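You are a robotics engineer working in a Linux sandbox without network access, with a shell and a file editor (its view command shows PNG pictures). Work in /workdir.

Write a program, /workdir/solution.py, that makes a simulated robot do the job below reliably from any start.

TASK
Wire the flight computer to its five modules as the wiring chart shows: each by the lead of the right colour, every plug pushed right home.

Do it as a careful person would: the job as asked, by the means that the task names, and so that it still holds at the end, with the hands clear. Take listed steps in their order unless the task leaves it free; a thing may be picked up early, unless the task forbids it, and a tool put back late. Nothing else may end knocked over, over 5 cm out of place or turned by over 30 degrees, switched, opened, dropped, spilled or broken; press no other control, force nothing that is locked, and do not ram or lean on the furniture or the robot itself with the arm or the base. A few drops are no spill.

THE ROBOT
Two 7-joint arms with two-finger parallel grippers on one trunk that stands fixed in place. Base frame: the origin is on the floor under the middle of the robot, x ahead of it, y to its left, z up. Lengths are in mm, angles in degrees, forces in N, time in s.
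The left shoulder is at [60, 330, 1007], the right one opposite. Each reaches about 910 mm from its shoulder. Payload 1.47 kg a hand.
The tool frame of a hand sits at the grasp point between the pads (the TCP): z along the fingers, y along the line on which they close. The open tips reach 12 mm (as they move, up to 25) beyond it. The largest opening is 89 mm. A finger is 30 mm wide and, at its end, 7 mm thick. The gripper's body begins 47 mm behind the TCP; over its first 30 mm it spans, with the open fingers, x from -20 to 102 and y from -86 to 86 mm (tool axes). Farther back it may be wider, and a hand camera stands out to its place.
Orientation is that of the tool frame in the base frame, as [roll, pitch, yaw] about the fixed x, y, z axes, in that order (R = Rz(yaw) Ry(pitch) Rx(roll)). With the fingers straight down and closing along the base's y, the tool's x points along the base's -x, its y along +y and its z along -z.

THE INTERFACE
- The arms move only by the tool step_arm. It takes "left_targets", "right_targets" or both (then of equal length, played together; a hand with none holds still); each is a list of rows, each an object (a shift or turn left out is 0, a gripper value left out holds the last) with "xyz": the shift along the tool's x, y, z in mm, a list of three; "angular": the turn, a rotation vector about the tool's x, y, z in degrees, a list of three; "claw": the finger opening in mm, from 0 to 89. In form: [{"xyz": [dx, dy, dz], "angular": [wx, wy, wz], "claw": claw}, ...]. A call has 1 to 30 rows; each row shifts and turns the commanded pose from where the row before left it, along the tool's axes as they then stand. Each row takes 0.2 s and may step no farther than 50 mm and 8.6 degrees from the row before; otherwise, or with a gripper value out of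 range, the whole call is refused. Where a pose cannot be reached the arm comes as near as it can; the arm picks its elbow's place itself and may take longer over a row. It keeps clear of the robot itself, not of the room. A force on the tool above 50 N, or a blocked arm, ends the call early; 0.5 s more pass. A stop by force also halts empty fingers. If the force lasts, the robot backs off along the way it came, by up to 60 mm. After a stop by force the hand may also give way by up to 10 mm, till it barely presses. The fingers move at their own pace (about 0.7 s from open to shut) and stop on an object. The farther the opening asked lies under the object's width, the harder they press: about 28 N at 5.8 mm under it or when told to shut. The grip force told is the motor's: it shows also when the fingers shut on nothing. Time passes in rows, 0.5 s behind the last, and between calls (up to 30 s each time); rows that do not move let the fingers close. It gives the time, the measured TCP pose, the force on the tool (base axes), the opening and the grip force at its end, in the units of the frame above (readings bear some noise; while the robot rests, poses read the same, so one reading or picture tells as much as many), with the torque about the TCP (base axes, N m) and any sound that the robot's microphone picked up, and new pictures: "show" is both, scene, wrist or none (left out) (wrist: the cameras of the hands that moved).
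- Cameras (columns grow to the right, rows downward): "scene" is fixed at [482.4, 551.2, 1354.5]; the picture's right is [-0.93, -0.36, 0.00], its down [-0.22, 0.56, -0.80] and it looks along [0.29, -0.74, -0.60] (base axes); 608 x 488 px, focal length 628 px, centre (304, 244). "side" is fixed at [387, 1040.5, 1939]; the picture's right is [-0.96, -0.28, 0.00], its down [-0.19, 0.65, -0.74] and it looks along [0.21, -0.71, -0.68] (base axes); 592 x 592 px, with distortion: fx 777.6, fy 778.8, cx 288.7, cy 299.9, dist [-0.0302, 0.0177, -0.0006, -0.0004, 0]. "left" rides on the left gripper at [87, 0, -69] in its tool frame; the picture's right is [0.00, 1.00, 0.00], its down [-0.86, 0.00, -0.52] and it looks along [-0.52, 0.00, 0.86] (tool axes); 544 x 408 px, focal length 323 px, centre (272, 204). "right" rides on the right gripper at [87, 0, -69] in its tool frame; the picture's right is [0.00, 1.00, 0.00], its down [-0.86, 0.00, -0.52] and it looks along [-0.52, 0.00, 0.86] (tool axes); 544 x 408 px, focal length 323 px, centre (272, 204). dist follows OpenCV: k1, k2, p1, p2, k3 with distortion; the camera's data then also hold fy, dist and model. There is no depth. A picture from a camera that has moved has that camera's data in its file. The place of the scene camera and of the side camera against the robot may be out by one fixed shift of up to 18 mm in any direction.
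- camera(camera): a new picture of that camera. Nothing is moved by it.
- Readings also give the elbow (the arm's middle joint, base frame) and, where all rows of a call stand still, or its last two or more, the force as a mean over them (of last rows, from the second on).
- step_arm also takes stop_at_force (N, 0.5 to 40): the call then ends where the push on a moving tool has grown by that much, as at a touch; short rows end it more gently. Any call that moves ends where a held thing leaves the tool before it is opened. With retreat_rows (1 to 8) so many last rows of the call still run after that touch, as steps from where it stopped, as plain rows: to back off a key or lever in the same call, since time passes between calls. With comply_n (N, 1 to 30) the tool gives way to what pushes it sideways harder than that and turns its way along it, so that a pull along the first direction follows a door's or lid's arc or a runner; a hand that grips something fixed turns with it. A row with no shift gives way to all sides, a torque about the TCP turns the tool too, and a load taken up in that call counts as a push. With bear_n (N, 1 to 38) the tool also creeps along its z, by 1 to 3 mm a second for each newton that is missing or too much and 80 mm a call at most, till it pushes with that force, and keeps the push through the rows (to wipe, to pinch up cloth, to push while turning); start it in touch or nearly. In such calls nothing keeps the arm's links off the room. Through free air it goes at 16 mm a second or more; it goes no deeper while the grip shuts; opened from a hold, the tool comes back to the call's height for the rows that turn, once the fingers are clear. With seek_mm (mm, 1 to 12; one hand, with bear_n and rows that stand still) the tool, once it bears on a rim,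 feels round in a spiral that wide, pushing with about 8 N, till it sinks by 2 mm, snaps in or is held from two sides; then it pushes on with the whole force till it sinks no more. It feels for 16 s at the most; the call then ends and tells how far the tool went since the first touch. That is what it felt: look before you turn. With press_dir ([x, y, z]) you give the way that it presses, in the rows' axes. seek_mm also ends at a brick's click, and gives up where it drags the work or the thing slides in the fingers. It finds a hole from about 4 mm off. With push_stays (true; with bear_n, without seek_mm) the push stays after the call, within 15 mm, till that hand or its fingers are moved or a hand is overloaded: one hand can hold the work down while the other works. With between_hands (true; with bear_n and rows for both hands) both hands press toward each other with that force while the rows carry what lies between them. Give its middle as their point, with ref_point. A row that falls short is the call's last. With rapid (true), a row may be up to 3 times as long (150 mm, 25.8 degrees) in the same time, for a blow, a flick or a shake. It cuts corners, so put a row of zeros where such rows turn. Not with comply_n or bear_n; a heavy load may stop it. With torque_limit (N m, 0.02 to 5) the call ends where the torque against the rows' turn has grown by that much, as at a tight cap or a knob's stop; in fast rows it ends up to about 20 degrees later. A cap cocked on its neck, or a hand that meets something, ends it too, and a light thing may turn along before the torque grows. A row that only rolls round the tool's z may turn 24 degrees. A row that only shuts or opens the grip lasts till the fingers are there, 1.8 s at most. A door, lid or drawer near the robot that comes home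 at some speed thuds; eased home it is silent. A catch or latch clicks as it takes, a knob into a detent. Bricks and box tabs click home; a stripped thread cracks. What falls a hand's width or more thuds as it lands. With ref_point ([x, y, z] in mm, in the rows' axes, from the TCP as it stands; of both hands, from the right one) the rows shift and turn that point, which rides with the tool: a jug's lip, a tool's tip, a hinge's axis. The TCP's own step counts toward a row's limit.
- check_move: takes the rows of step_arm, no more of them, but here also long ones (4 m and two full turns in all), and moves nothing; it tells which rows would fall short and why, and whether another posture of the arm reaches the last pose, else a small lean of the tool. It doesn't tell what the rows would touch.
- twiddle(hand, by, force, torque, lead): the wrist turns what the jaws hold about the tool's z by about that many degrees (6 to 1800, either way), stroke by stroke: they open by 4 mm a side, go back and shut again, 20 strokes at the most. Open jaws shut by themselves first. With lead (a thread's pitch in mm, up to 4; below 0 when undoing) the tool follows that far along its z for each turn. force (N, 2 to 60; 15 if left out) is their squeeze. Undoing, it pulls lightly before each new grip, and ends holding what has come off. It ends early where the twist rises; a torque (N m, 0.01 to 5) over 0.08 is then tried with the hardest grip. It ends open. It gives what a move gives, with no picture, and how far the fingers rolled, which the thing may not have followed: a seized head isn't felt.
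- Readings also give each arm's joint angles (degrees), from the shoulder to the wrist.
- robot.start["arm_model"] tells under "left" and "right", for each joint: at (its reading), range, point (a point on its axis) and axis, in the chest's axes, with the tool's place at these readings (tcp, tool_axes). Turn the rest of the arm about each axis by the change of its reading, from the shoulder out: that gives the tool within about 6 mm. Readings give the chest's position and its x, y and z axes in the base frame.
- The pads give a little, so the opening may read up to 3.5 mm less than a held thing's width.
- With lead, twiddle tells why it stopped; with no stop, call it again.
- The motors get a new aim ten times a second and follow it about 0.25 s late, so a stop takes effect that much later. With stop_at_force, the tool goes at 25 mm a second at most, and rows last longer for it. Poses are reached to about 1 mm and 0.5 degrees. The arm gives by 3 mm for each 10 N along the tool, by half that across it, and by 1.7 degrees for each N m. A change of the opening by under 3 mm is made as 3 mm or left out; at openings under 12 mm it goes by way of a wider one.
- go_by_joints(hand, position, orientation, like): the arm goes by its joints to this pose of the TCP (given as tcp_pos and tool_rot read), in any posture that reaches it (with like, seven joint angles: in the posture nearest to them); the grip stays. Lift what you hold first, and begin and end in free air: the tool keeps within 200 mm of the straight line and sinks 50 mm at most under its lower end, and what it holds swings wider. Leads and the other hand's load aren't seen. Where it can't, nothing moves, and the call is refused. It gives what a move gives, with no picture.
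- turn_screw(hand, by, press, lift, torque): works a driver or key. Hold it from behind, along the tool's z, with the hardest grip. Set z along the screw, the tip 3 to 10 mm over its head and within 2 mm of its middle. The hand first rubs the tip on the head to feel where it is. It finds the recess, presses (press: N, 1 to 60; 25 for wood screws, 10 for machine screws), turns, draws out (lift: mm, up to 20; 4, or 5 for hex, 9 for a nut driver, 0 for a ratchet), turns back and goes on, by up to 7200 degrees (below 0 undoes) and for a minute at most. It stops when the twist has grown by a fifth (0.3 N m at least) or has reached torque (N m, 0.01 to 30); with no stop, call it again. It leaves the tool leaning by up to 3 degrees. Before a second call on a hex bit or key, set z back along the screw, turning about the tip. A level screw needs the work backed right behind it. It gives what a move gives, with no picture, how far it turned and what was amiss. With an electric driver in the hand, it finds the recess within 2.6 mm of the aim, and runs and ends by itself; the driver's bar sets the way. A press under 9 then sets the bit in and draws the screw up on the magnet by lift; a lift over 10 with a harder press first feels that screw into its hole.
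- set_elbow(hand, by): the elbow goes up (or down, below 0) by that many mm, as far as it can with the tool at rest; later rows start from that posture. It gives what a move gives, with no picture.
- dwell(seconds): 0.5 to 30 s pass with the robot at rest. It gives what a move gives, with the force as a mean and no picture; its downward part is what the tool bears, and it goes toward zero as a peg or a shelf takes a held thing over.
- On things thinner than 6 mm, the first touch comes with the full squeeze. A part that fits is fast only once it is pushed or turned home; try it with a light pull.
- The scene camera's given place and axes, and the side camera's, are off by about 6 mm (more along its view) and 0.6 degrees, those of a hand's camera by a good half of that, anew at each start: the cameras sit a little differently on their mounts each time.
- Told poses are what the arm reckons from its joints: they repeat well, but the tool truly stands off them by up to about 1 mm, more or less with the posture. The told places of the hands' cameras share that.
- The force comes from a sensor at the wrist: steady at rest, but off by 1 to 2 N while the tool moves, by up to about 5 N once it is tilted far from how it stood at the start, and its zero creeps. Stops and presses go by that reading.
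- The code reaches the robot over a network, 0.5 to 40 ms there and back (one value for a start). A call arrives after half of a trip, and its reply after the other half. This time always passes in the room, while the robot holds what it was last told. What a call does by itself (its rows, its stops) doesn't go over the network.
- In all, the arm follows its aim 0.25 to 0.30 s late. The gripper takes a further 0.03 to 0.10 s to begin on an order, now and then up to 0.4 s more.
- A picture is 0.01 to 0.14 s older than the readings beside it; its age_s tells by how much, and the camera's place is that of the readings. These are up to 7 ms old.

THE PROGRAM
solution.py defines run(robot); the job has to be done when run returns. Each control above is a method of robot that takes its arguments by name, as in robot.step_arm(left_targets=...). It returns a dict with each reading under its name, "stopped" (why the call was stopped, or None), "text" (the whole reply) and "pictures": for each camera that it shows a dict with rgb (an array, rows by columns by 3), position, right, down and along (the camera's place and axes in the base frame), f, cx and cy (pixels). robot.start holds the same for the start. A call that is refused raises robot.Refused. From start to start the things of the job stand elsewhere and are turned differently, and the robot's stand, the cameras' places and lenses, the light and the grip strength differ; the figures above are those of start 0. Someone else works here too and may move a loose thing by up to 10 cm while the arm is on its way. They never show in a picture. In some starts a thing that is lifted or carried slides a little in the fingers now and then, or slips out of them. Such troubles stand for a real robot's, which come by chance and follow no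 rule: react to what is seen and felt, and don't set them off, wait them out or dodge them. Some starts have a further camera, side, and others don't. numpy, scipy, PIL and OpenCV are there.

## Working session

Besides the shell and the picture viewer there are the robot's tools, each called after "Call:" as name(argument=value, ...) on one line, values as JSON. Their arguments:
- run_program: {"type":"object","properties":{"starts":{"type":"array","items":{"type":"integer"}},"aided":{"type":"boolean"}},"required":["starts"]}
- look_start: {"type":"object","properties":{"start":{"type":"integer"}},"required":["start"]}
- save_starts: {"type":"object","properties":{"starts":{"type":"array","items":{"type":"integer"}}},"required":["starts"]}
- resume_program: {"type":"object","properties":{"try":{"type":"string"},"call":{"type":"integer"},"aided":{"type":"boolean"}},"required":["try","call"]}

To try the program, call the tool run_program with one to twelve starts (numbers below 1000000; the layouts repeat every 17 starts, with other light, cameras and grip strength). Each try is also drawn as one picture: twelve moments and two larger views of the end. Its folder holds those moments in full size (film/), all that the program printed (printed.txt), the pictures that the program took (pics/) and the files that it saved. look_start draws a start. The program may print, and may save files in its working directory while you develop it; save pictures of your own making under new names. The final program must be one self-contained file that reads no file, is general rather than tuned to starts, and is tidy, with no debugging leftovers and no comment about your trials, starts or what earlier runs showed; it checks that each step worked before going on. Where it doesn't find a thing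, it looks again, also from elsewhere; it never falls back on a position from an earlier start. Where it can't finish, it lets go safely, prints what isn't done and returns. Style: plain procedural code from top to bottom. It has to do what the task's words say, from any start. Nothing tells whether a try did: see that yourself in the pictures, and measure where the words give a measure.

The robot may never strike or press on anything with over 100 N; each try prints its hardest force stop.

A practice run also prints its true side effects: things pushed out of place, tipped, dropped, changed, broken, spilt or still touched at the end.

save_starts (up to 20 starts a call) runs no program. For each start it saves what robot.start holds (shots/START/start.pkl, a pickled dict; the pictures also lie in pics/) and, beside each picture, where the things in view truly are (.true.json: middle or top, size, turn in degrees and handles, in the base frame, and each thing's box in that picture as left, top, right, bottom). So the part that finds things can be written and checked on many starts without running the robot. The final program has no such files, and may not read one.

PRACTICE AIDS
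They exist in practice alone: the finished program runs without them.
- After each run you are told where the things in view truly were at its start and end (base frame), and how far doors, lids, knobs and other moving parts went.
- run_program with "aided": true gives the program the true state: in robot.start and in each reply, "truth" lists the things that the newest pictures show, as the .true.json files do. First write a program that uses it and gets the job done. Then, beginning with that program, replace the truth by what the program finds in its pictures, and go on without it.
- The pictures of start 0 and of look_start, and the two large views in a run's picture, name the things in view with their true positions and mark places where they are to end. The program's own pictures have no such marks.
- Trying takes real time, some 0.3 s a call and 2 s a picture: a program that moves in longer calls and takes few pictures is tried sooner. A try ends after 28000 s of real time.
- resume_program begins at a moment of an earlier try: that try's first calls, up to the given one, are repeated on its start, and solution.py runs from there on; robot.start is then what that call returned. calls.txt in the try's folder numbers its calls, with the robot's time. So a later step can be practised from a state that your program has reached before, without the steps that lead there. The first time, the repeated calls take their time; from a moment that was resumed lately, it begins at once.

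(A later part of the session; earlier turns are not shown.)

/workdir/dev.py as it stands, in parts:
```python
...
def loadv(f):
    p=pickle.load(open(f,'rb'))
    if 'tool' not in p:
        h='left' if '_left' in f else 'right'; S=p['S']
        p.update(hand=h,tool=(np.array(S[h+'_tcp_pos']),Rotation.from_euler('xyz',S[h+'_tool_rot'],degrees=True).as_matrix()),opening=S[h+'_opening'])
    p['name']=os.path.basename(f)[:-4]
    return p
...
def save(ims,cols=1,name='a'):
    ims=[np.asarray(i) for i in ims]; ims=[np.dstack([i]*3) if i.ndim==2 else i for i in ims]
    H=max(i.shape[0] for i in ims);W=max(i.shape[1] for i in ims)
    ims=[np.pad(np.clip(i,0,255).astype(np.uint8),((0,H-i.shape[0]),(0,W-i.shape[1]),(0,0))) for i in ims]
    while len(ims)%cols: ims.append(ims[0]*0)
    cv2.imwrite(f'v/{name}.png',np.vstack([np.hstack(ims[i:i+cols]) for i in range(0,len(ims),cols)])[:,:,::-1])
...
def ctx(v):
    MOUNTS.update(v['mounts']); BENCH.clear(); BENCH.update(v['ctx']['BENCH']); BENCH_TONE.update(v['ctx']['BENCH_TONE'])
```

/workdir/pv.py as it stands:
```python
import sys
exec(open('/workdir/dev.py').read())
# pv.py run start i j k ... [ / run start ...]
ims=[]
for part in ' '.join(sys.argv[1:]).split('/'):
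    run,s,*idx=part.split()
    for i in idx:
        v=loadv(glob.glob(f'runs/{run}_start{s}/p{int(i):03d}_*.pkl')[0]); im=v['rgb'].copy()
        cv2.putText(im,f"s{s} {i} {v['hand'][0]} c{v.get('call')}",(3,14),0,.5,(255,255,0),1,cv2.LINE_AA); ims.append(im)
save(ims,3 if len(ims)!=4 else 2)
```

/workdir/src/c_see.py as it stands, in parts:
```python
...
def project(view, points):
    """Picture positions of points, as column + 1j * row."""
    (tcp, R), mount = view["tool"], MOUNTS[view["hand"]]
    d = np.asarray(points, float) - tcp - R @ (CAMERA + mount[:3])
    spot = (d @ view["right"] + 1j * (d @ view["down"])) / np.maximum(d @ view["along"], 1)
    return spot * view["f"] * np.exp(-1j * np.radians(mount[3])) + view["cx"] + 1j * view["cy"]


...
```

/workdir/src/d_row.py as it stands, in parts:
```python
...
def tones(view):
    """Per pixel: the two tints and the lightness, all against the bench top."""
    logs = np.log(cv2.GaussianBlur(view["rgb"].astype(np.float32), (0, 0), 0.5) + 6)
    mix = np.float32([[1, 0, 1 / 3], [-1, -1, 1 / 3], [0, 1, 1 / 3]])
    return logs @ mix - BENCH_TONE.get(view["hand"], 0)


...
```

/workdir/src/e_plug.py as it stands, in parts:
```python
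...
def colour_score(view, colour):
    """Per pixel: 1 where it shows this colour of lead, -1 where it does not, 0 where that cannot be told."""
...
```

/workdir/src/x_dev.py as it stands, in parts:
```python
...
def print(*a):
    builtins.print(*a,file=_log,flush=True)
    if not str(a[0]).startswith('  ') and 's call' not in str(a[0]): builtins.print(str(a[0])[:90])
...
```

View /workdir/v/a.png

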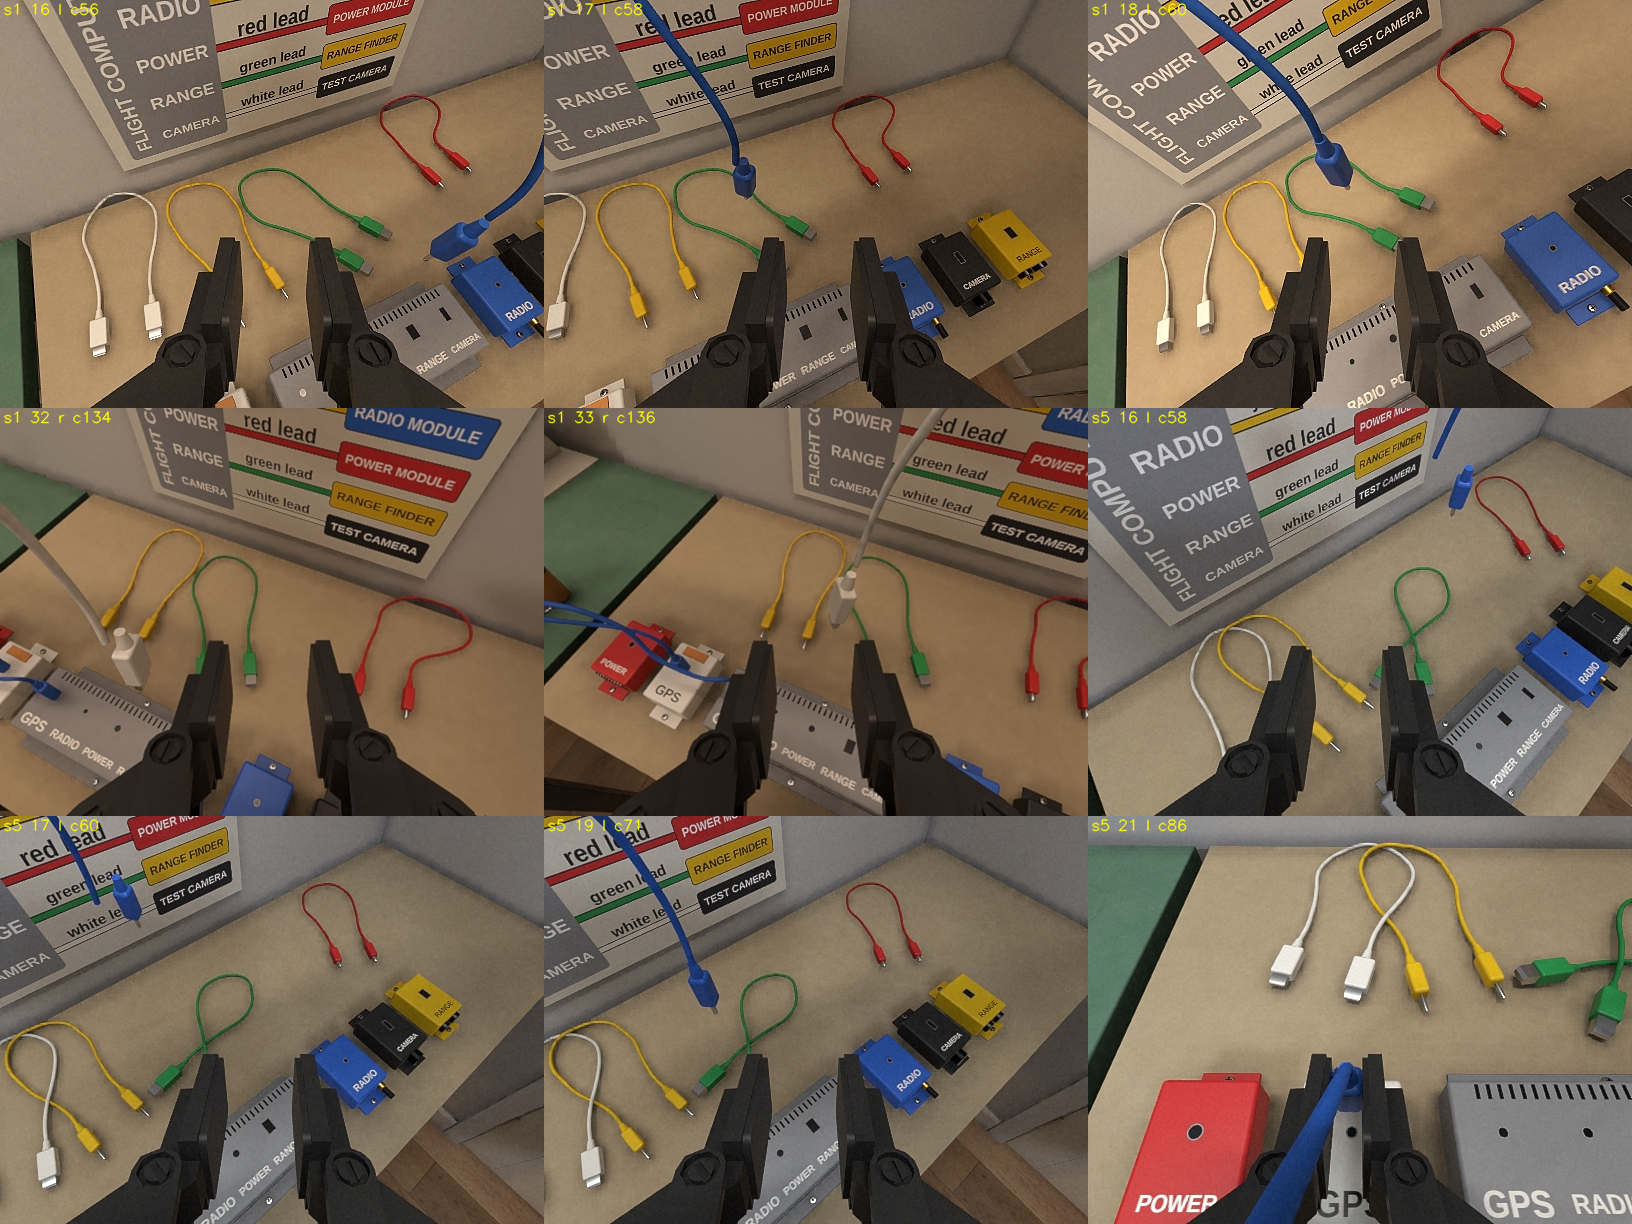

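```bash
cd /workdir && cat > zv.py <<'E'
import sys
exec(open('/workdir/dev.py').read())
# zv.py cx cy half  run start i j / run start ...
cx,cy,half=map(int,sys.argv[1:4]); ims=[]
for part in ' '.join(sys.argv[4:]).split('/'):
    run,s,*idx=part.split()
    for i in idx:
        v=loadv(glob.glob(f'runs/{run}_start{s}/p{int(i):03d}_*.pkl')[0])
        im=v['rgb'][max(cy-half,0):cy+half,max(cx-half,0):cx+half]; im=np.uint8(255*(im/255)**0.75)
        im=cv2.resize(im,None,fx=200/half,fy=200/half,interpolation=cv2.INTER_CUBIC)
        cv2.putText(im,f"s{s} {i} {v['hand'][0]} c{v.get('call')}",(3,14),0,.5,(255,255,0),1,cv2.LINE_AA); ims.append(im)
save(ims,4)
E
python zv.py 270 280 60 021 5 20 21 / 021 1 21 22 24 25 26; cut -c1-200 runs/021_start14/log.txt | sed 's/  */ /g' | grep -v "both #" | head -90
```

```text
39s call 30 pic 11 blue done 0 L None R None
 seen [ 782.9 -282.6 746.2] tail [1.0, 0.03, -0.01] thin [0.01, 0.01, 1.0] err [2.4 1.3 0.2] tilt 90 yaw -88.0 z [740.0, 752.0]
 seen [ 780. -227.1 746.2] tail [1.0, 0.02, -0.01] thin [0.01, -0.02, 1.0] err [2.5 0.9 0.2] tilt 90 yaw -87.0 z [740.0, 752.0]
 choice right front [-19.5 0. 20. ] cost 29 way [-0.01, -0.0, -1.0] q [ 8. 66. 0. 47. -0. 68. 7.]
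 relook [ 0.1 -0.3 0.4] tail [1.0, 0.02, -0.03] share 0.95 err [2.6 0.6 0.7] tilt 90 yaw -87.0 z [740.0, 752.0]
 shut 12.0 F [-1.9 -4.2 10. ]
70s call 53 pic 16 blue done 0 L None R front
 hangs [ 665.8 -203.3 970.3] off [ 1.8 -61.1 25.9] tail [-0.29, -0.04, 0.95] roll 38 err [ 1.2 -0.2 2.9] tilt 17 yaw 14.0 z [939.0, 993.0]
 relook [ 0.1 -0.7 -0.7] tail [-0.27, -0.14, 0.95] share 0.88 err [ 1.3 -0.8 2.2] tilt 17 yaw 14.0 z [939.0, 993.0]
 shut 12.0 F [0. 0.2 0. ]
95s call 70 pic 19 blue done 0 L rear R front
 insert left snap True 3.9s end [-0.8 -0.6 -0.6] turned 2.5 open 12.0 F [ 0.8 0. -0.3] q [ 59. 51. -8. 116. 59. -55. -8.] ['h: [-0.5, -0.3, -13.7]']
110s call 80 pic 21 blue done 1 L None R front
 taken 12.0 12.0 F [ 0.4 1.9 -0.4]
125s call 91 pic 22 blue done 1 L rear R None
 insert left snap True 3.7s end [-0.7 -0.4 3.4] turned 1.2 open 12.0 F [ 0.9 -0.5 0.5] q [ 62. 56. -4. 98. 74. -52. -26.] ['h: [-0.5, -0.4, -13.3]']
138s call 101 pic 24 white done 0 L None R None
 seen [706.6 104.6 747.6] tail [0.94, 0.35, -0.0] thin [0.12, -0.33, 0.94] err [2.6 0.9 2.6] tilt 90 yaw -69.0 z [740.0, 750.0]
 seen [727.3 52.2 746.7] tail [0.93, 0.37, 0.0] thin [0.08, -0.21, 0.97] err [3.3 1.5 1.7] tilt 90 yaw -69.0 z [740.0, 750.0]
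 choice left front [-19.5 0. 19. ] cost 16 way [0.01, -0.02, -1.0] q [21. 53. -1. 72. 2. 55. 40.]
 relook [-0.2 -0.4 -1. ] tail [0.93, 0.36, -0.03] share 0.93 err [2.4 0.5 1.6] tilt 90 yaw -69.0 z [740.0, 750.0]
 shut 17.1 F [0.2 0.6 0.4]
167s call 122 pic 29 white done 0 L front R None
white lead: no plug is seen hanging
187s call 135 pic 31 white done 0 L front R None
 hangs [ 660.9 -181.8 938.9] off [-3.1 0.4 -5.5] tail [-0.03, -0.04, 1.0] roll 6 err [-1.1 1.2 2.9] tilt 1 yaw 25.0 z [913.0, 961.0]
 relook [-0.4 1. 0.5] tail [0.05, 0.03, 1.0] share 0.74 err [0.6 0.2 3.4] tilt 1 yaw 25.0 z [913.0, 961.0]
 shut 9.9 F [-0.7 0.5 0.2]
204s call 146 pic 34 white done 0 L front R rear
 insert right snap True 5.5s end [-0.2 -1.1 2.4] turned 3.0 open 9.9 F [-0.4 0.2 1. ] q [ 0. 44. -8. 146. -8. -78. 5.] ['uch: [0.1, -0.3, -9.5]']
223s call 159 pic 36 white done 1 L front R None
 taken 9.9 16.8 F [-0.5 -1.3 0.4]
235s call 167 pic 37 white done 1 L None R rear
 insert right snap True 8.2s end [-0.4 0.1 2.4] turned 2.5 open 9.9 F [-0.1 0.3 0.6] q [ 38. 44. -14. 144. 23. -69. 12.] ['uch: [-1.0, 0.6, -7.8]']
253s call 177 pic 39 yellow done 0 L None R None
 seen [726.4 -16.7 746.5] tail [0.9, -0.43, 0.02] thin [-0.04, -0.04, 1.0] err [ 4. -0.1 0.5] tilt 90 yaw -115.0 z [740.0, 752.0]
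 seen [702.2 -67.2 746.4] tail [0.91, -0.42, 0.02] thin [-0.0, 0.04, 1.0] err [ 3.8 -0.6 0.3] tilt 90 yaw -115.0 z [740.0, 752.0]
 choice right carry [ 0. 0. 20.5] cost 51 way [0.02, 0.01, -1.0] q [24. 58. -3. 62. 3. 58. 46.]
 relook [-0.1 -0.5 0.2] tail [0.91, -0.42, -0.03] share 0.88 err [ 3.7 -1.1 0.6] tilt 90 yaw -115.0 z [740.0, 752.0]
 shut 12.3 F [ 0. -0.1 1.1]
293s call 205 pic 44 yellow done 0 L None R carry
 hangs [ 658.4 -104.8 938.8] off [-5.6 -2.6 -5.6] tail [-0.01, 0.05, 1.0] roll 10 err [2.4 0.1 2.3] tilt 3 yaw 139.0 z [908.0, 961.0]
 relook [ 0.3 -0.4 -1.3] tail [-0.03, 0.08, 1.0] share 0.29 err [ 2.8 -0.3 1.1] tilt 3 yaw 139.0 z [908.0, 961.0]
yellow lead: the plug is no longer where it was
319s call 220 pic 47 yellow done 0 L None R carry
 hangs [ 658.5 -104.8 938.2] off [-5.4 -2.6 -6.2] tail [-0.01, 0.05, 1.0] roll 6 err [2.6 0.1 1.7] tilt 3 yaw 139.0 z [908.0, 961.0]
 relook [ 0.4 -0.2 -0.8] tail [-0.03, 0.06, 1.0] share 0.28 err [ 3. -0. 0.9] tilt 3 yaw 139.0 z [908.0, 961.0]
yellow lead: the plug is no longer where it was
340s call 233 pic 50 yellow done 0 L None R carry
 hangs [ 658.4 -104.7 938.8] off [-5.6 -2.5 -5.6] tail [-0.01, 0.05, 1.0] roll 12 err [2.4 0.2 2.3] tilt 3 yaw 139.0 z [908.0, 961.0]
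 relook [ 0.4 -0.2 -1.1] tail [-0.02, 0.07, 1.0] share 0.26 err [ 2.8 -0. 1.2] tilt 3 yaw 139.0 z [908.0, 961.0]
yellow lead: the plug is no longer where it was
361s call 246 pic 53 yellow done 0 L None R carry
 hangs [ 658.5 -104.9 938.6] off [-5.5 -2.7 -5.8] tail [-0.01, 0.05, 1.0] roll 2 err [2.5 0.1 2.1] tilt 3 yaw 139.0 z [908.0, 961.0]
 relook [ 0.3 -0.2 -1. ] tail [-0.02, 0.07, 1.0] share 0.30 err [ 2.8 -0.2 1.1] tilt 3 yaw 139.0 z [908.0, 961.0]
yellow lead: the plug is no longer where it was
380s call 259 pic 56 yellow done 0 L None R carry
 hangs [ 658.5 -104.9 938.4] off [-5.5 -2.8 -6. ] tail [-0.01, 0.05, 1.0] roll 8 err [2.5 0. 1.9] tilt 3 yaw 139.0 z [908.0, 961.0]
 relook [ 0.4 -0.3 -1.1] tail [-0.02, 0.06, 1.0] share 0.32 err [ 2.9 -0.3 0.8] tilt 3 yaw 139.0 z [908.0, 961.0]
 shut 12.0 F [ 0.2 -0.3 0.2]
397s call 271 pic 59 yellow done 0 L front R carry
405s call 276 pic 59 yellow done 0 L front R None
 hangs [ 654.3 -114.9 943.5] off [ -9.7 -12.7 -1. ] tail [0.45, 0.03, 0.89] roll 40 err [0.6 1.1 0.1] tilt 38 yaw 99.0 z [917.0, 966.0]
 relook [1.4 0.6 1.4] tail [0.56, 0.09, 0.83] share 0.86 err [-0.1 0.5 2.6] tilt 37 yaw 100.0 z [917.0, 966.0]
 shut 12.0 F [-0.6 0.3 0.6]
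425s call 290 pic 62 yellow done 0 L front R rear
 insert right snap True 17.1s end [-2.9 -0.7 1.3] turned 4.2 open 12.0 F [0.4 0.2 0.8] q [ -2. 17. 7. 146. -175. 51. 176.] ['h: [-3.5, -0.6, -11.6]']
455s call 301 pic 64 yellow done 1 L front R None
 taken 13.2 12.0 F [-0.6 -1.4 0.9]
476s call 313 pic 65 yellow done 1 L None R rear
 insert right snap True 3.7s end [-0.6 -0.4 1.7] turned 1.5 open 12.0 F [-0.4 0.6 1.1] q [ 44. 46. 0. 129. 47. -62. -4.] ['h: [-0.7, -0.4, -13.5]']
490s call 324 pic 67 red done 0 L None R None
 seen [ 695.6 -384.7 746.3] tail [0.95, 0.31, 0.02] thin [-0.02, -0.02, 1.0] err [3.1 1.5 0.3] tilt 90 yaw -72.0 z [740.0, 752.0]
 seen [ 713.3 -437.7 746.1] tail [0.95, 0.32, 0.0] thin [-0.01, 0.02, 1.0] err [2.8 1.5 0.1] tilt 90 yaw -72.0 z [740.0, 752.0]
 choice right front [-19.5 0. 20.5] cost 3 way [0.01, -0.01, -1.0] q [-11. 47. 1. 81. -2. 51. -27.]
 relook [-0. -0.1 0.2] tail [0.95, 0.32, -0.0] share 0.96 err [2.8 1.3 0.2] tilt 90 yaw -72.0 z [740.0, 752.0]
 shut 12.0 F [0.1 0.2 0.8]
520s call 344 pic 72 red done 0 L None R front
 hangs [ 606.8 -113.5 929.3] off [-57.2 -51.4 -15.1] tail [0.14, 0.15, 0.98] roll 46 err [-3.1 3.5 -9.2] tilt 14 yaw 152.0 z [914.0, 963.0]
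 relook [-0.2 -0.1 0.3] tail [0.1, 0.3, 0.95] share -1.00 err [-87.3 -93.5 -11.9] tilt 9 yaw 132.0 z [918.0, 967.0]
red lead: the plug is no longer where it was
547s call 361 pic 75 red done 0 L None R front
 hangs [661.9 -60. 936.5] off [-2.1 2.1 -7.9] tail [-0.03, 0.03, 1.0] roll 13 err [ 1.9 -0. 2. ] tilt 1 yaw 141.0 z [911.0, 958.0]
 relook [ 0.2 -0.4 -0.4] tail [-0.01, 0.01, 1.0] share 0.90 err [ 2.1 -0.4 1.6] tilt 1 yaw 141.0 z [911.0, 958.0]
 shut 12.3 F [ 0.7 0.1 -0.5]
563s call 373 pic 78 red done 0 L rear R front
 insert left snap True 4.1s end [-0.4 -0.5 0.2] turned 1.6 open 12.0 F [ 1.5 -0.4 -0.4] q [ 61. 47. -19. 132. 44. -54. 10.] ['ch: [-0.3, -0.1, -7.8]']
581s call 386 pic 80 red done 1 L None R front
 taken 12.9 12.0 F [1.1 0.8 0. ]
596s call 398 pic 81 red done 1 L rear R None
```

View /workdir/v/a.png

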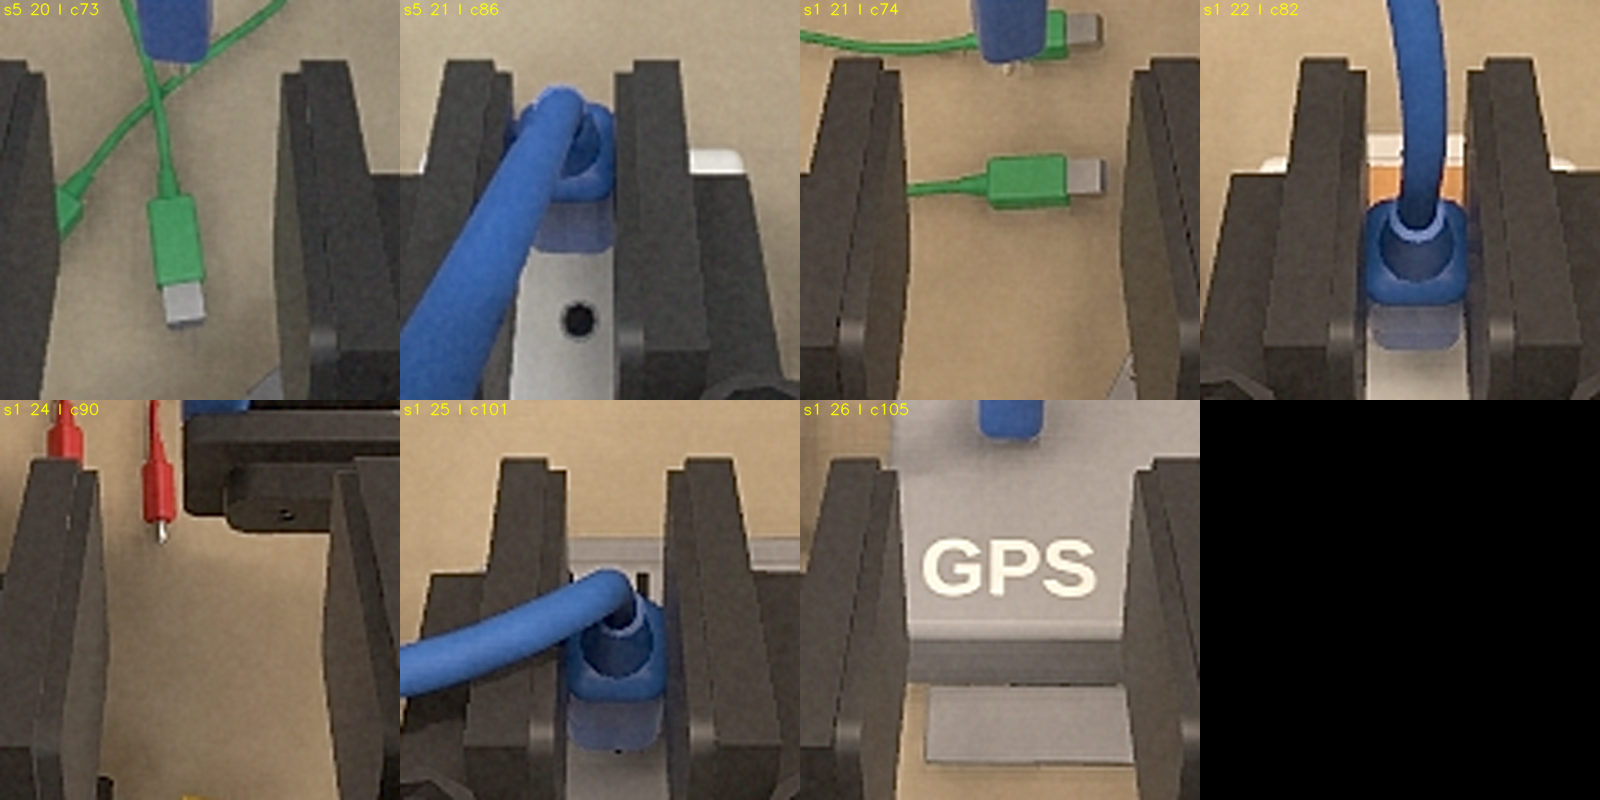

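```bash
cd /workdir && cut -c1-200 runs/021_start19/log.txt | sed 's/  */ /g' | grep -v "both #" | sed -n 18,75p;  cut -c1-200 runs/021_start14/log.txt | sed 's/  */ /g' | sed -n '/596s/,/760s/p' | head -30
```

```text
 insert left snap True 3.6s end [-0.7 0.4 -0.1] turned 1.9 open 12.1 F [-0.1 0.5 0.4] q [ 46. 46. -2. 130. 45. -62. -1.] ['h: [-0.5, -0.2, -10.2]']
144s call 109 pic 26 white done 0 L None R None
 seen [713.3 249.4 747.8] tail [0.91, -0.41, -0.0] thin [-0.17, -0.38, 0.91] err [ 0.2 -1. 2.8] tilt 90 yaw -113.0 z [740.0, 750.0]
 seen [691.3 198.2 747. ] tail [0.92, -0.39, -0.01] thin [-0.1, -0.26, 0.96] err [ 0.2 -0.2 2. ] tilt 90 yaw -113.0 z [740.0, 750.0]
 choice left front [-19.5 0. 19. ] cost 16 way [0.01, 0.02, -1.0] q [ 5. 46. 3. 83. -4. 50. -15.]
 relook [ 0.2 0.3 -2.4] tail [0.92, -0.4, -0.02] share 0.93 err [ 0.4 -0.6 0.4] tilt 90 yaw -113.0 z [740.0, 750.0]
 shut 17.1 F [ 0. 0.1 -0.2]
174s call 130 pic 31 white done 0 L front R None
white lead: no plug is seen hanging
193s call 143 pic 33 white done 0 L front R None
 hangs [660.4 -33.4 938.3] off [-3. -0.6 -6. ] tail [-0.01, -0.02, 1.0] roll 4 err [ 1.4 -0.4 0.3] tilt 1 yaw 25.0 z [915.0, 963.0]
 relook [-0.4 0.6 0. ] tail [0.04, 0.03, 1.0] share 0.57 err [2. 0.3 0.3] tilt 1 yaw 25.0 z [915.0, 963.0]
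 shut 9.9 F [-0.3 0. 0.1]
209s call 154 pic 36 white done 0 L front R rear
 insert right snap True 6.6s end [ 1.4 0.1 -0.4] turned 2.7 open 9.9 F [-0.8 -0.3 0.7] q [ 24. 44. -0. 142. 24. -72. 2.] ['ouch: [1.4, 0.4, -9.7]']
226s call 164 pic 38 white done 1 L front R None
 taken 9.9 16.7 F [ 0. -0.8 -0.1]
238s call 172 pic 39 white done 1 L None R rear
 insert right snap True 7.0s end [-0.6 -0.4 -0.8] turned 2.2 open 9.9 F [ 0.7 0.4 -0.1] q [ 50. 48. -4. 126. 49. -60. -3.] ['ch: [-0.9, -0.5, -7.9]']
256s call 185 pic 41 yellow done 0 L None R None
 seen [704.6 102.3 746. ] tail [0.98, 0.2, -0.02] thin [0.02, 0.01, 1.0] err [1.1 0. 0.1] tilt 90 yaw -78.0 z [740.0, 752.0]
 seen [710.9 125.7 745.7] tail [0.9, 0.44, 0.0] thin [-0.0, 0.0, 1.0] err [ 1.5 -0. -0.3] tilt 90 yaw -64.0 z [740.0, 752.0]
 choice left front [-19.5 0. 20.5] cost 20 way [-0.02, -0.01, -1.0] q [20. 53. 0. 70. 1. 57. 31.]
 relook [0.3 0.1 0.3] tail [0.98, 0.2, -0.01] share 0.96 err [1.5 0.1 0.4] tilt 90 yaw -78.0 z [740.0, 752.0]
 !! stopped 205 step_arm stopped in row 3 (left hand): the force on the tool changed by as much as was asked; the commanded pose now li
yellow lead: a move was stopped: stopped in row 3 (left hand): the force on the tool changed by as much as was asked; the commanded pose now lies on the row's line, as far along as the tool got
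290s call 209 pic 46 yellow done 0 L None R None
 seen [713.6 125.5 745.8] tail [0.88, 0.48, -0.0] thin [-0.0, 0.01, 1.0] err [ 2.2 -0.2 -0.2] tilt 90 yaw -61.0 z [740.0, 752.0]
 seen [705.2 102.1 746.5] tail [0.98, 0.19, -0.02] thin [0.0, 0.09, 1.0] err [ 1.7 -0.2 0.5] tilt 90 yaw -79.0 z [740.0, 752.0]
 choice left front [-19.5 0. 22.5] cost 106 way [0.01, -0.15, -0.99] q [16. 50. 3. 78. 7. 50. 24.]
 relook [ 0.2 0.2 -0.3] tail [0.98, 0.19, -0.03] share 0.94 err [1.9 0.1 0.2] tilt 90 yaw -79.0 z [740.0, 752.0]
yellow lead: the left hand fell short of its aim
322s call 234 pic 51 yellow done 0 L None R None
 seen [712.3 126.7 745.8] tail [0.92, 0.4, 0.0] thin [0.4, -0.92, -0.0] err [ 1.9 -0.9 -0.2] tilt 90 yaw -67.0 z [740.0, 752.0]
 seen [706. 99. 746.2] tail [0.97, 0.22, -0.01] thin [-0.01, 0.07, 1.0] err [ 1.6 -0.3 0.2] tilt 90 yaw -77.0 z [740.0, 752.0]
 choice left front [-19.5 0. 23. ] cost 66 way [-0.04, 0.11, -0.99] q [23. 58. -5. 61. -1. 66. 44.]
 relook [-0.1 0.7 0.5] tail [0.93, 0.38, -0.02] share 0.92 err [ 1.8 -0.2 0.3] tilt 90 yaw -67.0 z [740.0, 752.0]
yellow lead: the left hand fell short of its aim
355s call 261 pic 56 yellow done 0 L None R None
 seen [704.3 105.7 746.5] tail [0.99, 0.13, -0.01] thin [-0.0, 0.11, 0.99] err [ 1.9 -0.5 0.5] tilt 90 yaw -82.0 z [740.0, 752.0]
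 seen [710.8 128.4 745.8] tail [0.9, 0.43, 0.0] thin [-0.01, 0.01, 1.0] err [ 2.4 -0.3 -0.2] tilt 90 yaw -64.0 z [740.0, 752.0]
 choice left carry [12. 0. 22.5] cost 111 way [-0.05, 0.11, -0.99] q [20. 66. -5. 46. -0. 73. 44.]
 relook [0.4 0.7 0.9] tail [0.9, 0.43, -0.07] share 0.90 err [2.8 0.4 0.8] tilt 90 yaw -64.0 z [740.0, 752.0]
yellow lead: the left hand fell short of its aim
393s call 288 pic 61 yellow done 0 L None R None
 seen [700.9 111.7 746.5] tail [0.69, 0.72, 0.0] thin [0.72, -0.69, 0.13] err [-0.1 3.6 0.5] tilt 90 yaw -81.0 z [740.0, 752.0]
 seen [711.5 125. 745.8] tail [-0.66, -0.75, -0.0] thin [-0.0, 0.0, 1.0] err [ 5.5 -1.9 -0.2] tilt 90 yaw -64.0 z [740.0, 752.0]
 choice left front [-19.5 0. 21. ] cost 110 way [0.03, -0.02, -1.0] q [ 14. 57. 3. 65. -1. 57. -115.]
 relook [-0.9 0.3 0.8] tail [-0.64, -0.77, -0.0] share -0.00 err [ 4.6 -1.6 0.6] tilt 90 yaw -64.0 z [740.0, 752.0]
yellow lead: the plug is no longer where it was
422s call 309 pic 66 yellow done 0 L None R None
 seen [701.4 112. 746.3] tail [0.71, 0.7, -0.0] thin [-0.07, 0.07, 0.99] err [0.3 3.9 0.3] tilt 90 yaw -81.0 z [740.0, 752.0]
 seen [711.9 125.2 745.8] tail [-0.66, -0.76, -0.0] thin [0.0, -0.0, 1.0] err [ 5.9 -1.6 -0.2] tilt 90 yaw -64.0 z [740.0, 752.0]
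 choice left carry [ 0. 0. 21.] cost 139 way [0.03, -0.02, -1.0] q [ 16. 55. 3. 69. -2. 55. -113.]
 relook [-0.6 -0.6 0.4] tail [-0.63, -0.78, -0.03] share -0.10 err [ 5.3 -2.2 0.2] tilt 90 yaw -64.0 z [740.0, 752.0]
yellow lead: the plug is no longer where it was
451s call 330 pic 71 yellow done 0 L None R None
 seen [701.3 111.7 747.8] tail [0.71, 0.71, -0.0] thin [0.63, -0.63, 0.46] err [0.2 3.7 1.8] tilt 90 yaw -81.0 z [740.0, 752.0]
596s call 398 pic 81 red done 1 L rear R None
 insert left snap False 17.4s end [-2.5 -0.9 8.6] turned 1.7 open 12.3 F [9.2 4.4 7.5] q [ 63. 69. 0. 68. 89. -54. -50.] ['ch: [-1.7, -1.5, -4.6]']
red lead: the plug did not snap in
620s call 405 pic 82 red done 1 L carry R None
 both #35 cost -61 left [ 631.9 -122.5 952.7] [ 55. 44. -1. 91. 65. -39. -4.] other [ 644.4 -156.3 928.5] [ 1. 28. 1. 94. 52. 67. -114.]
 taken 12.9 12.0 F [1.2 0. 0.6]
640s call 418 pic 83 red done 1 L None R front
 both #35 cost -65 right [ 644.4 -156.3 928.5] [ -0. 28. 2. 94. 51. 67. -114.] other [ 631.9 -122.5 952.7] [ 55. 44. -1. 91. 65. -39. -4.]
 taken 12.0 12.0 F [ 1. -0.4 0.4]
657s call 431 pic 84 red done 1 L rear R None
 insert left snap True 4.6s end [-2.3 -0.1 2.9] turned 3.2 open 12.0 F [ 1.4 -0.7 -0.2] q [ 64. 71. -2. 65. 90. -55. -49.] ['h: [-1.9, -0.2, -10.3]']
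671s call 441 pic 86 green done 0 L None R None
 seen [ 693. -193.1 746.5] tail [0.9, -0.43, 0.0] thin [-0.0, 0.0, 1.0] err [2.1 0.4 0.5] tilt 90 yaw -116.0 z [740.0, 753.0]
 seen [ 723.7 -151.3 746.9] tail [0.86, -0.51, 0.02] thin [-0.03, -0.01, 1.0] err [1.9 0.2 0.9] tilt 90 yaw -120.0 z [740.0, 753.0]
 choice right carry [ 0. 0. 20.5] cost 50 way [0.03, 0.01, -1.0] q [17. 56. -3. 67. 3. 56. 44.]
 relook [-0.1 -0.5 0.4] tail [0.86, -0.5, -0.02] share 0.96 err [ 1.8 -0.4 1.4] tilt 90 yaw -120.0 z [740.0, 753.0]
 shut 15.9 F [0.5 0.1 0.7]
700s call 464 pic 91 green done 0 L None R carry
 both #3 cost 7 right [ 613.1 -322.8 1270.8] [-10. -3. -6. 90. 52. 73. -74.] other [ 653.4 -253.2 926.9] [ 47. 65. 1. 71. 12. -39. -10.]
 hangs [ 665.7 -258.3 937.9] off [ 1.7 3.9 -6.6] tail [-0.02, -0.0, 1.0] roll 73 err [ 1.7 -0.3 1.9] tilt 1 yaw 156.0 z [909.0, 960.0]
green lead: the left hand cannot reach [ 694. -191. 929.]
724s call 477 pic 93 green done 0 L None R carry
 both #3 cost -15 right [ 613.1 -322.8 1270.8] [ -9. -3. -8. 90. 52. 73. -74.] other [ 653.4 -253.2 926.9] [ 47. 65. 1. 71. 12. -39. -9.]
 hangs [ 665.4 -257.9 938.7] off [ 1.4 4.3 -5.7] tail [-0.03, 0.01, 1.0] roll 72 err [1.4 0.1 2.7] tilt 1 yaw 156.0 z [909.0, 960.0]
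green lead: the left hand cannot reach [ 693. -190. 930.]
739s call 488 pic 95 green done 0 L None R carry
 both #3 cost -15 right [ 613.1 -322.8 1270.8] [ -9. -3. -8. 90. 52. 73. -74.] other [ 653.4 -253.2 926.9] [ 47. 65. 1. 71. 12. -39. -10.]
 hangs [ 665.8 -258.8 937.5] off [ 1.8 3.4 -6.9] tail [-0.02, -0.0, 1.0] roll 73 err [ 1.8 -0.8 1.5] tilt 1 yaw 156.0 z [909.0, 960.0]
green lead: the left hand cannot reach [ 695. -191. 929.]
754s call 499 pic 97 green done 0 L None R carry
```

```bash
cd /workdir && python pv.py 021 14 44 45 46 59 61 62 / 021 19 43 44 45
```

```text
(no output)
```

View /workdir/v/a.png

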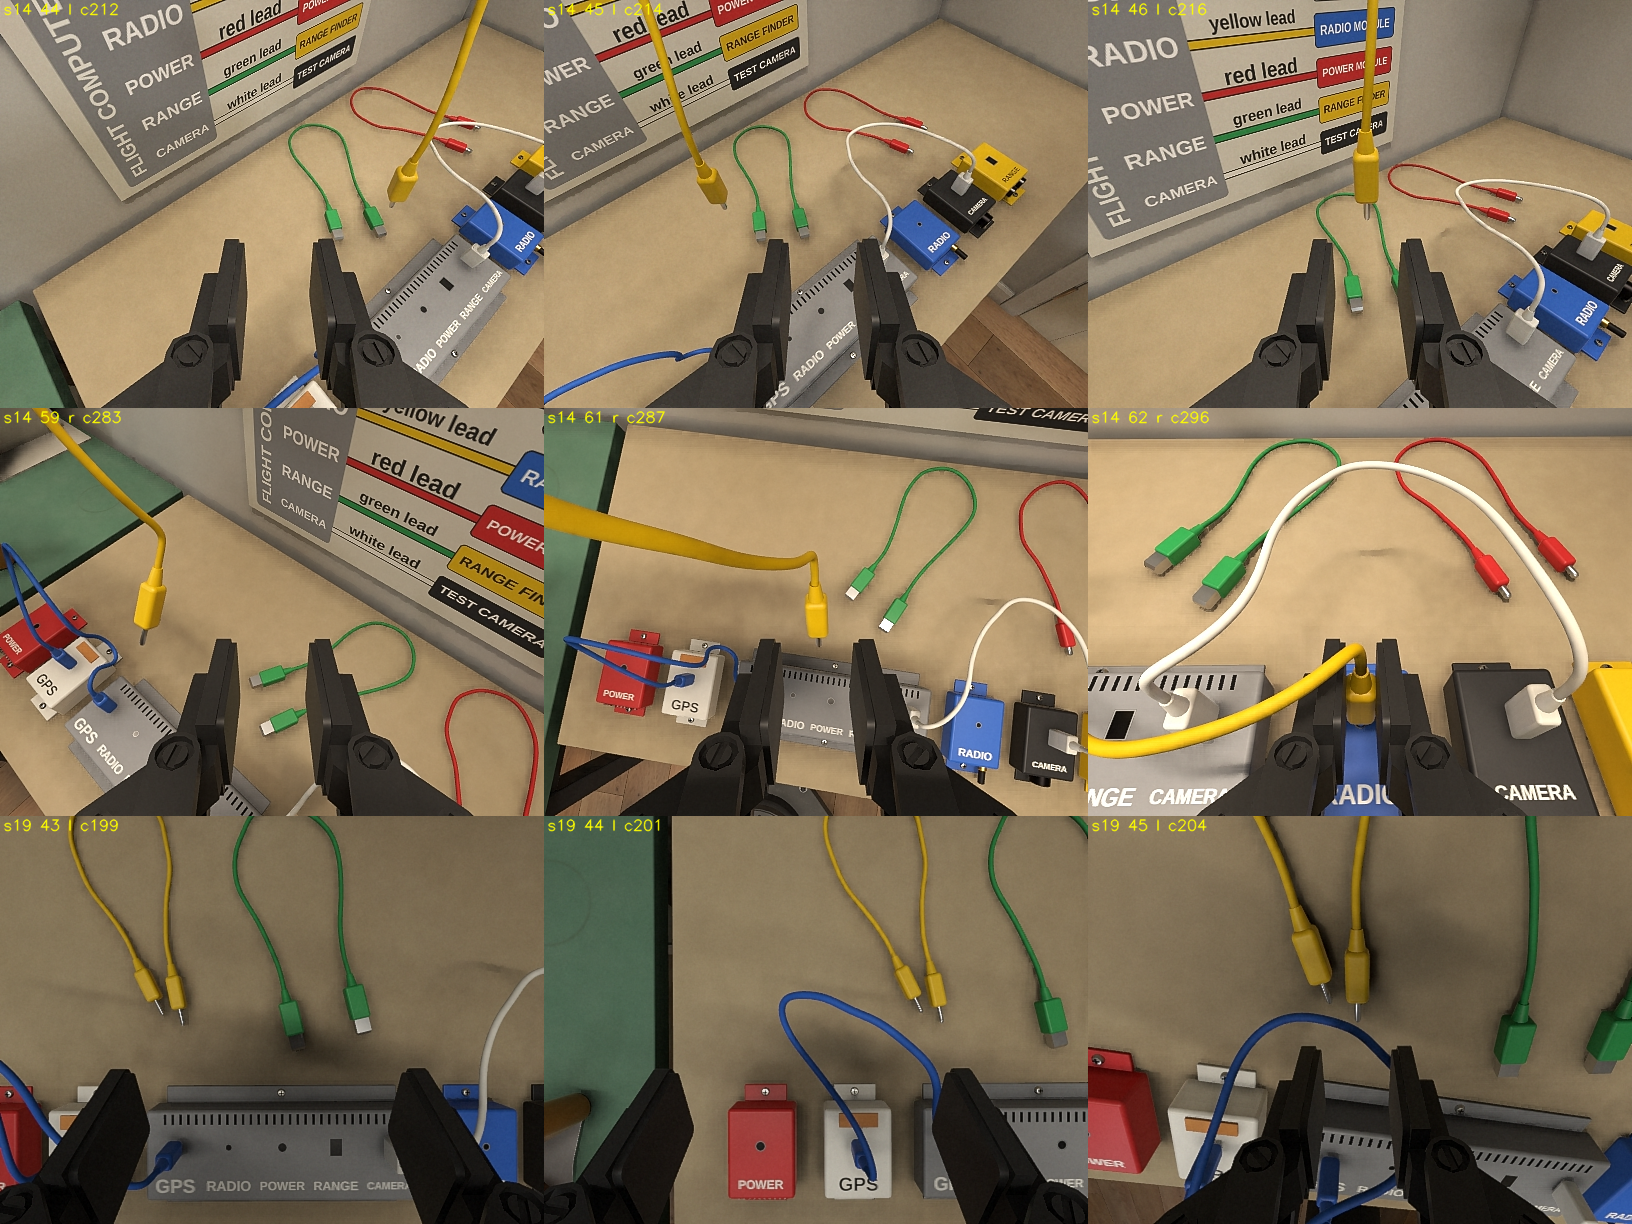

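```bash
cd /workdir && cat > t22.py <<'E'
exec(open('dev.py').read())
ims=[]
for s,idx in ((1,(34,35)),(14,(31,32,33)),(19,(33,34,35))):
  for i in idx:
    v=loadv(glob.glob(f'runs/021_start{s}/p{i:03d}_*.pkl')[0]); ctx(v)
    T=[t for t in v['S']['truth'] if t['name']=='white plug']; t=min(T,key=lambda t:t['centre'][2]); w=project(v,np.array(t['centre'],float)); x,y=int(w.real),int(w.imag)
    tn=tones(v); cr=lambda a: cv2.resize(np.float32(a[max(y-50,0):y+50,max(x-50,0):x+50]),None,fx=2,fy=2,interpolation=cv2.INTER_NEAREST)
    print(s,i,v['rgb'][y,x],np.round(tn[y-2:y+3,x-2:x+3].mean((0,1)),2).tolist(),'bench',np.round(np.median(tn[y-40:y+40,x+25:x+45],(0,1)),2).tolist())
    ims+= [cr(v['rgb']),cr(128+(tn[...,1]-tn[...,0])*400),cr(128+tn[...,2]*200),cr(128+127*colour_score(v,'white'))]
save(ims,8)
E
python t22.py
```

```text
1 34 [119 100  83] [-0.05999999865889549, 0.14000000059604645, 0.17000000178813934] bench [-0.0, -0.019999999552965164, 0.3100000023841858]
1 35 [120 103  88] [-0.09000000357627869, 0.1599999964237213, 0.23000000417232513] bench [-0.009999999776482582, 0.029999999329447746, 0.17000000178813934]
14 31 [146 128 103] [-0.05000000074505806, 0.09000000357627869, 0.10999999940395355] bench [0.0, -0.019999999552965164, 0.20999999344348907]
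14 32 [181 170 152] [-0.10000000149011612, 0.18000000715255737, 0.33000001311302185] bench [-0.019999999552965164, -0.009999999776482582, 0.14000000059604645]
14 33 [196 184 162] [-0.10000000149011612, 0.17000000178813934, 0.3799999952316284] bench [-0.009999999776482582, -0.009999999776482582, 0.1599999964237213]
19 33 [103  95  82] [-0.07000000029802322, 0.12999999523162842, 0.05000000074505806] bench [0.0, -0.009999999776482582, 0.1599999964237213]
19 34 [138 129 117] [-0.07000000029802322, 0.15000000596046448, 0.27000001072883606] bench [0.009999999776482582, -0.009999999776482582, 0.20999999344348907]
19 35 [163 156 142] [-0.09000000357627869, 0.1599999964237213, 0.38999998569488525] bench [0.0, -0.019999999552965164, 0.10999999940395355]
```

View /workdir/v/a.png

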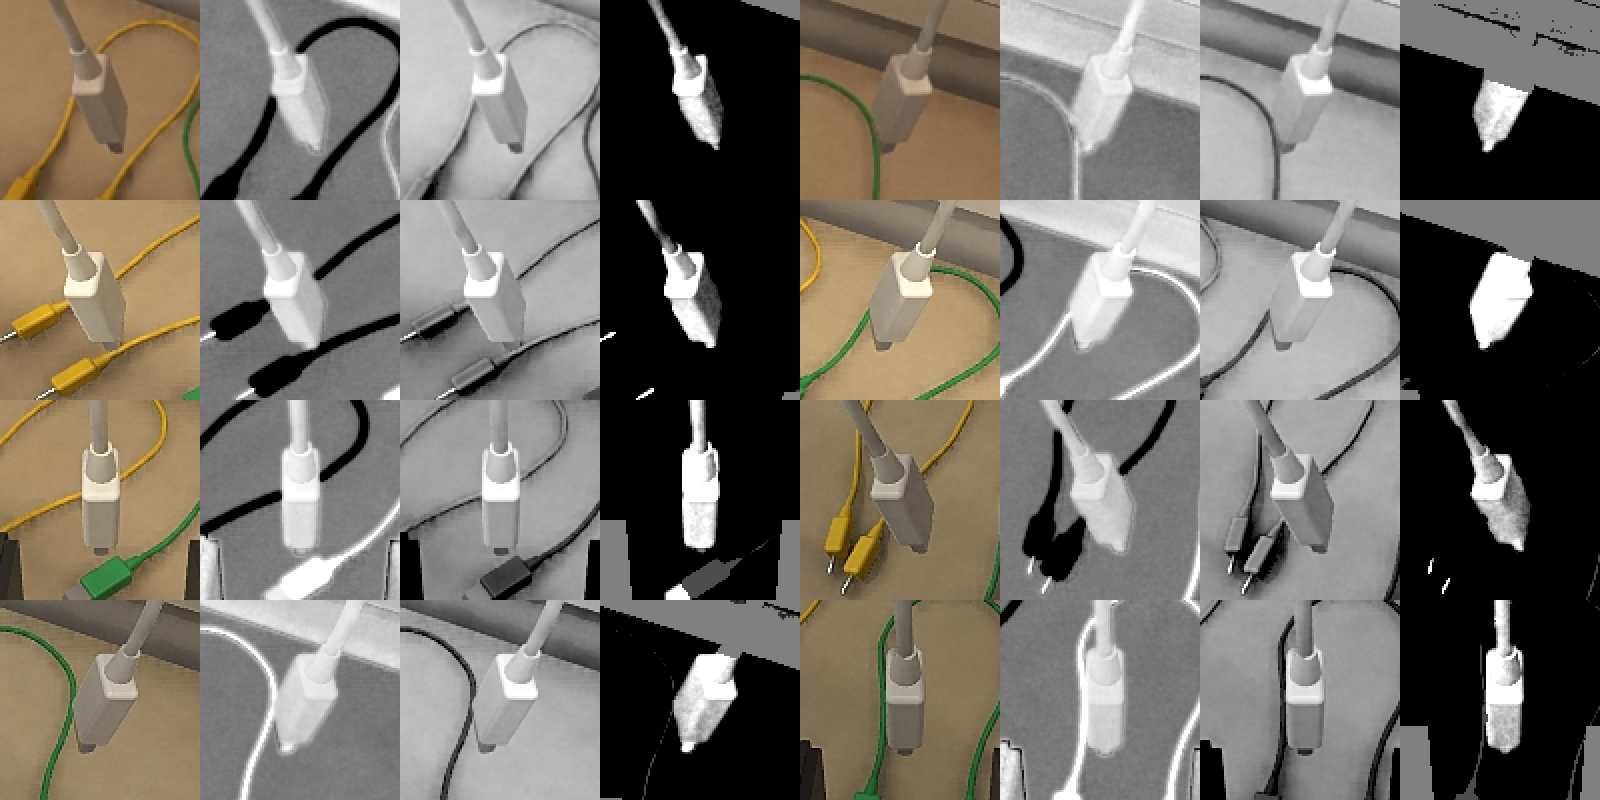

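View /workdir/runs/021_start5/film.png

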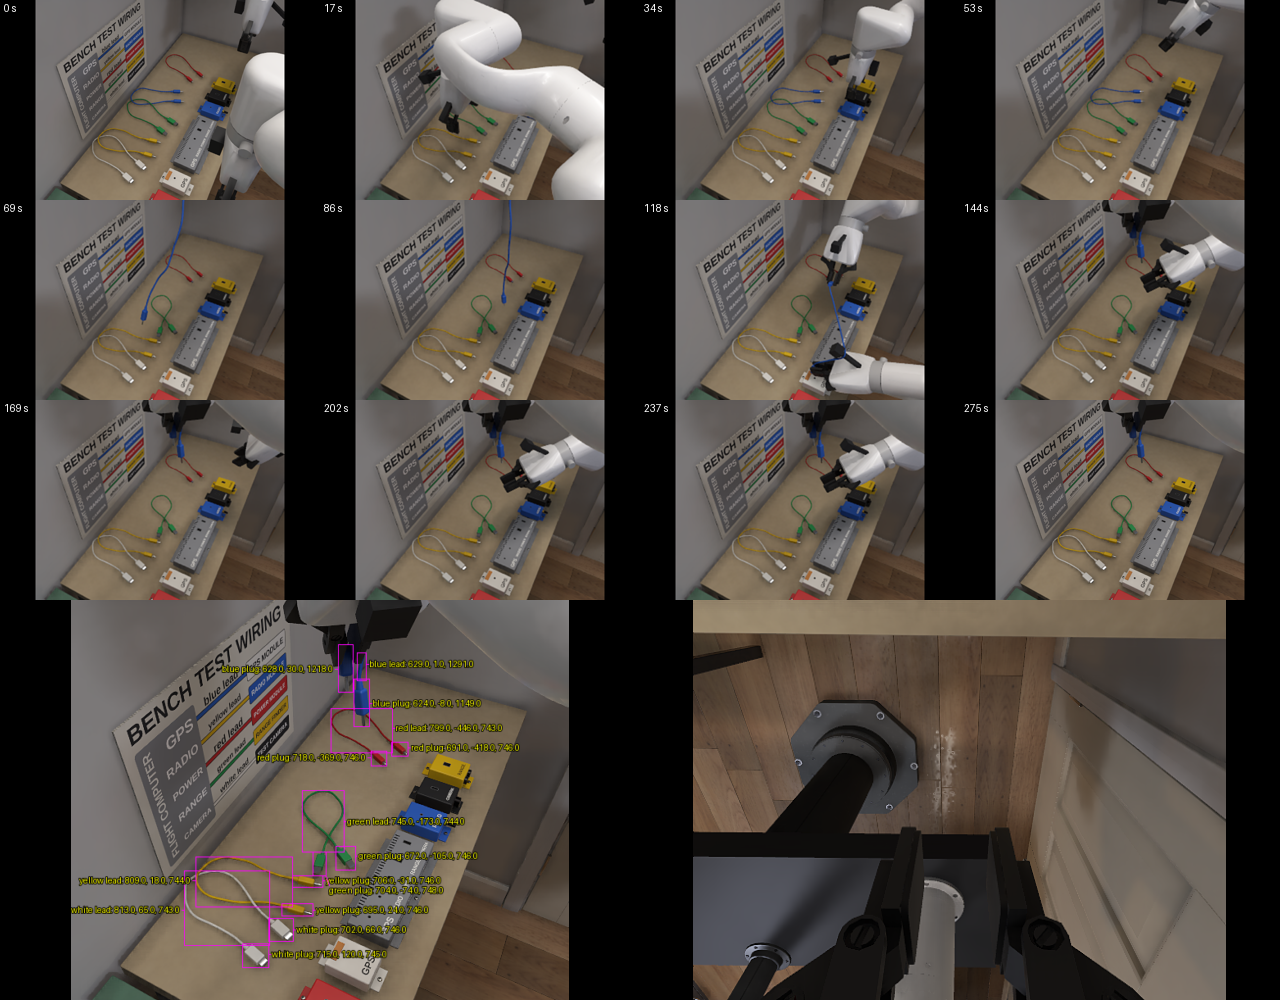

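```bash
cd /workdir && sed -n 74,93p runs/021_start5/calls.txt | cut -c1-200; ls runs/021_start5/ | head -20; ls runs/021_start5/film
```

```text
74 99.5 s step_arm
75 100.3 s step_arm
76 101.0 s step_arm
77 101.8 s step_arm
78 102.7 s step_arm
79 106.0 s step_arm
80 107.3 s step_arm
81 108.3 s step_arm
82 109.3 s step_arm
83 110.0 s step_arm
84 110.8 s step_arm
85 111.5 s step_arm
86 111.5 s camera
87 118.5 s step_arm
88 119.4 s step_arm
89 120.8 s step_arm
90 123.6 s step_arm
91 124.5 s step_arm
92 125.7 s step_arm
93 127.7 s go_by_joints
calls.txt
film
film.png
log.txt
p000_left.pkl
p001_right.pkl
p002_left.pkl
p003_left.pkl
p004_left.pkl
p005_left.pkl
p006_right.pkl
p007_right.pkl
p008_right.pkl
p009_right.pkl
p010_right.pkl
p011_left.pkl
p012_right.pkl
p013_right.pkl
p014_right.pkl
p015_right.pkl
00_0s.png
01_17s.png
02_34s.png
03_53s.png
04_69s.png
05_86s.png
06_118s.png
07_144s.png
08_169s.png
09_202s.png
10_237s.png
11_275s.png
```

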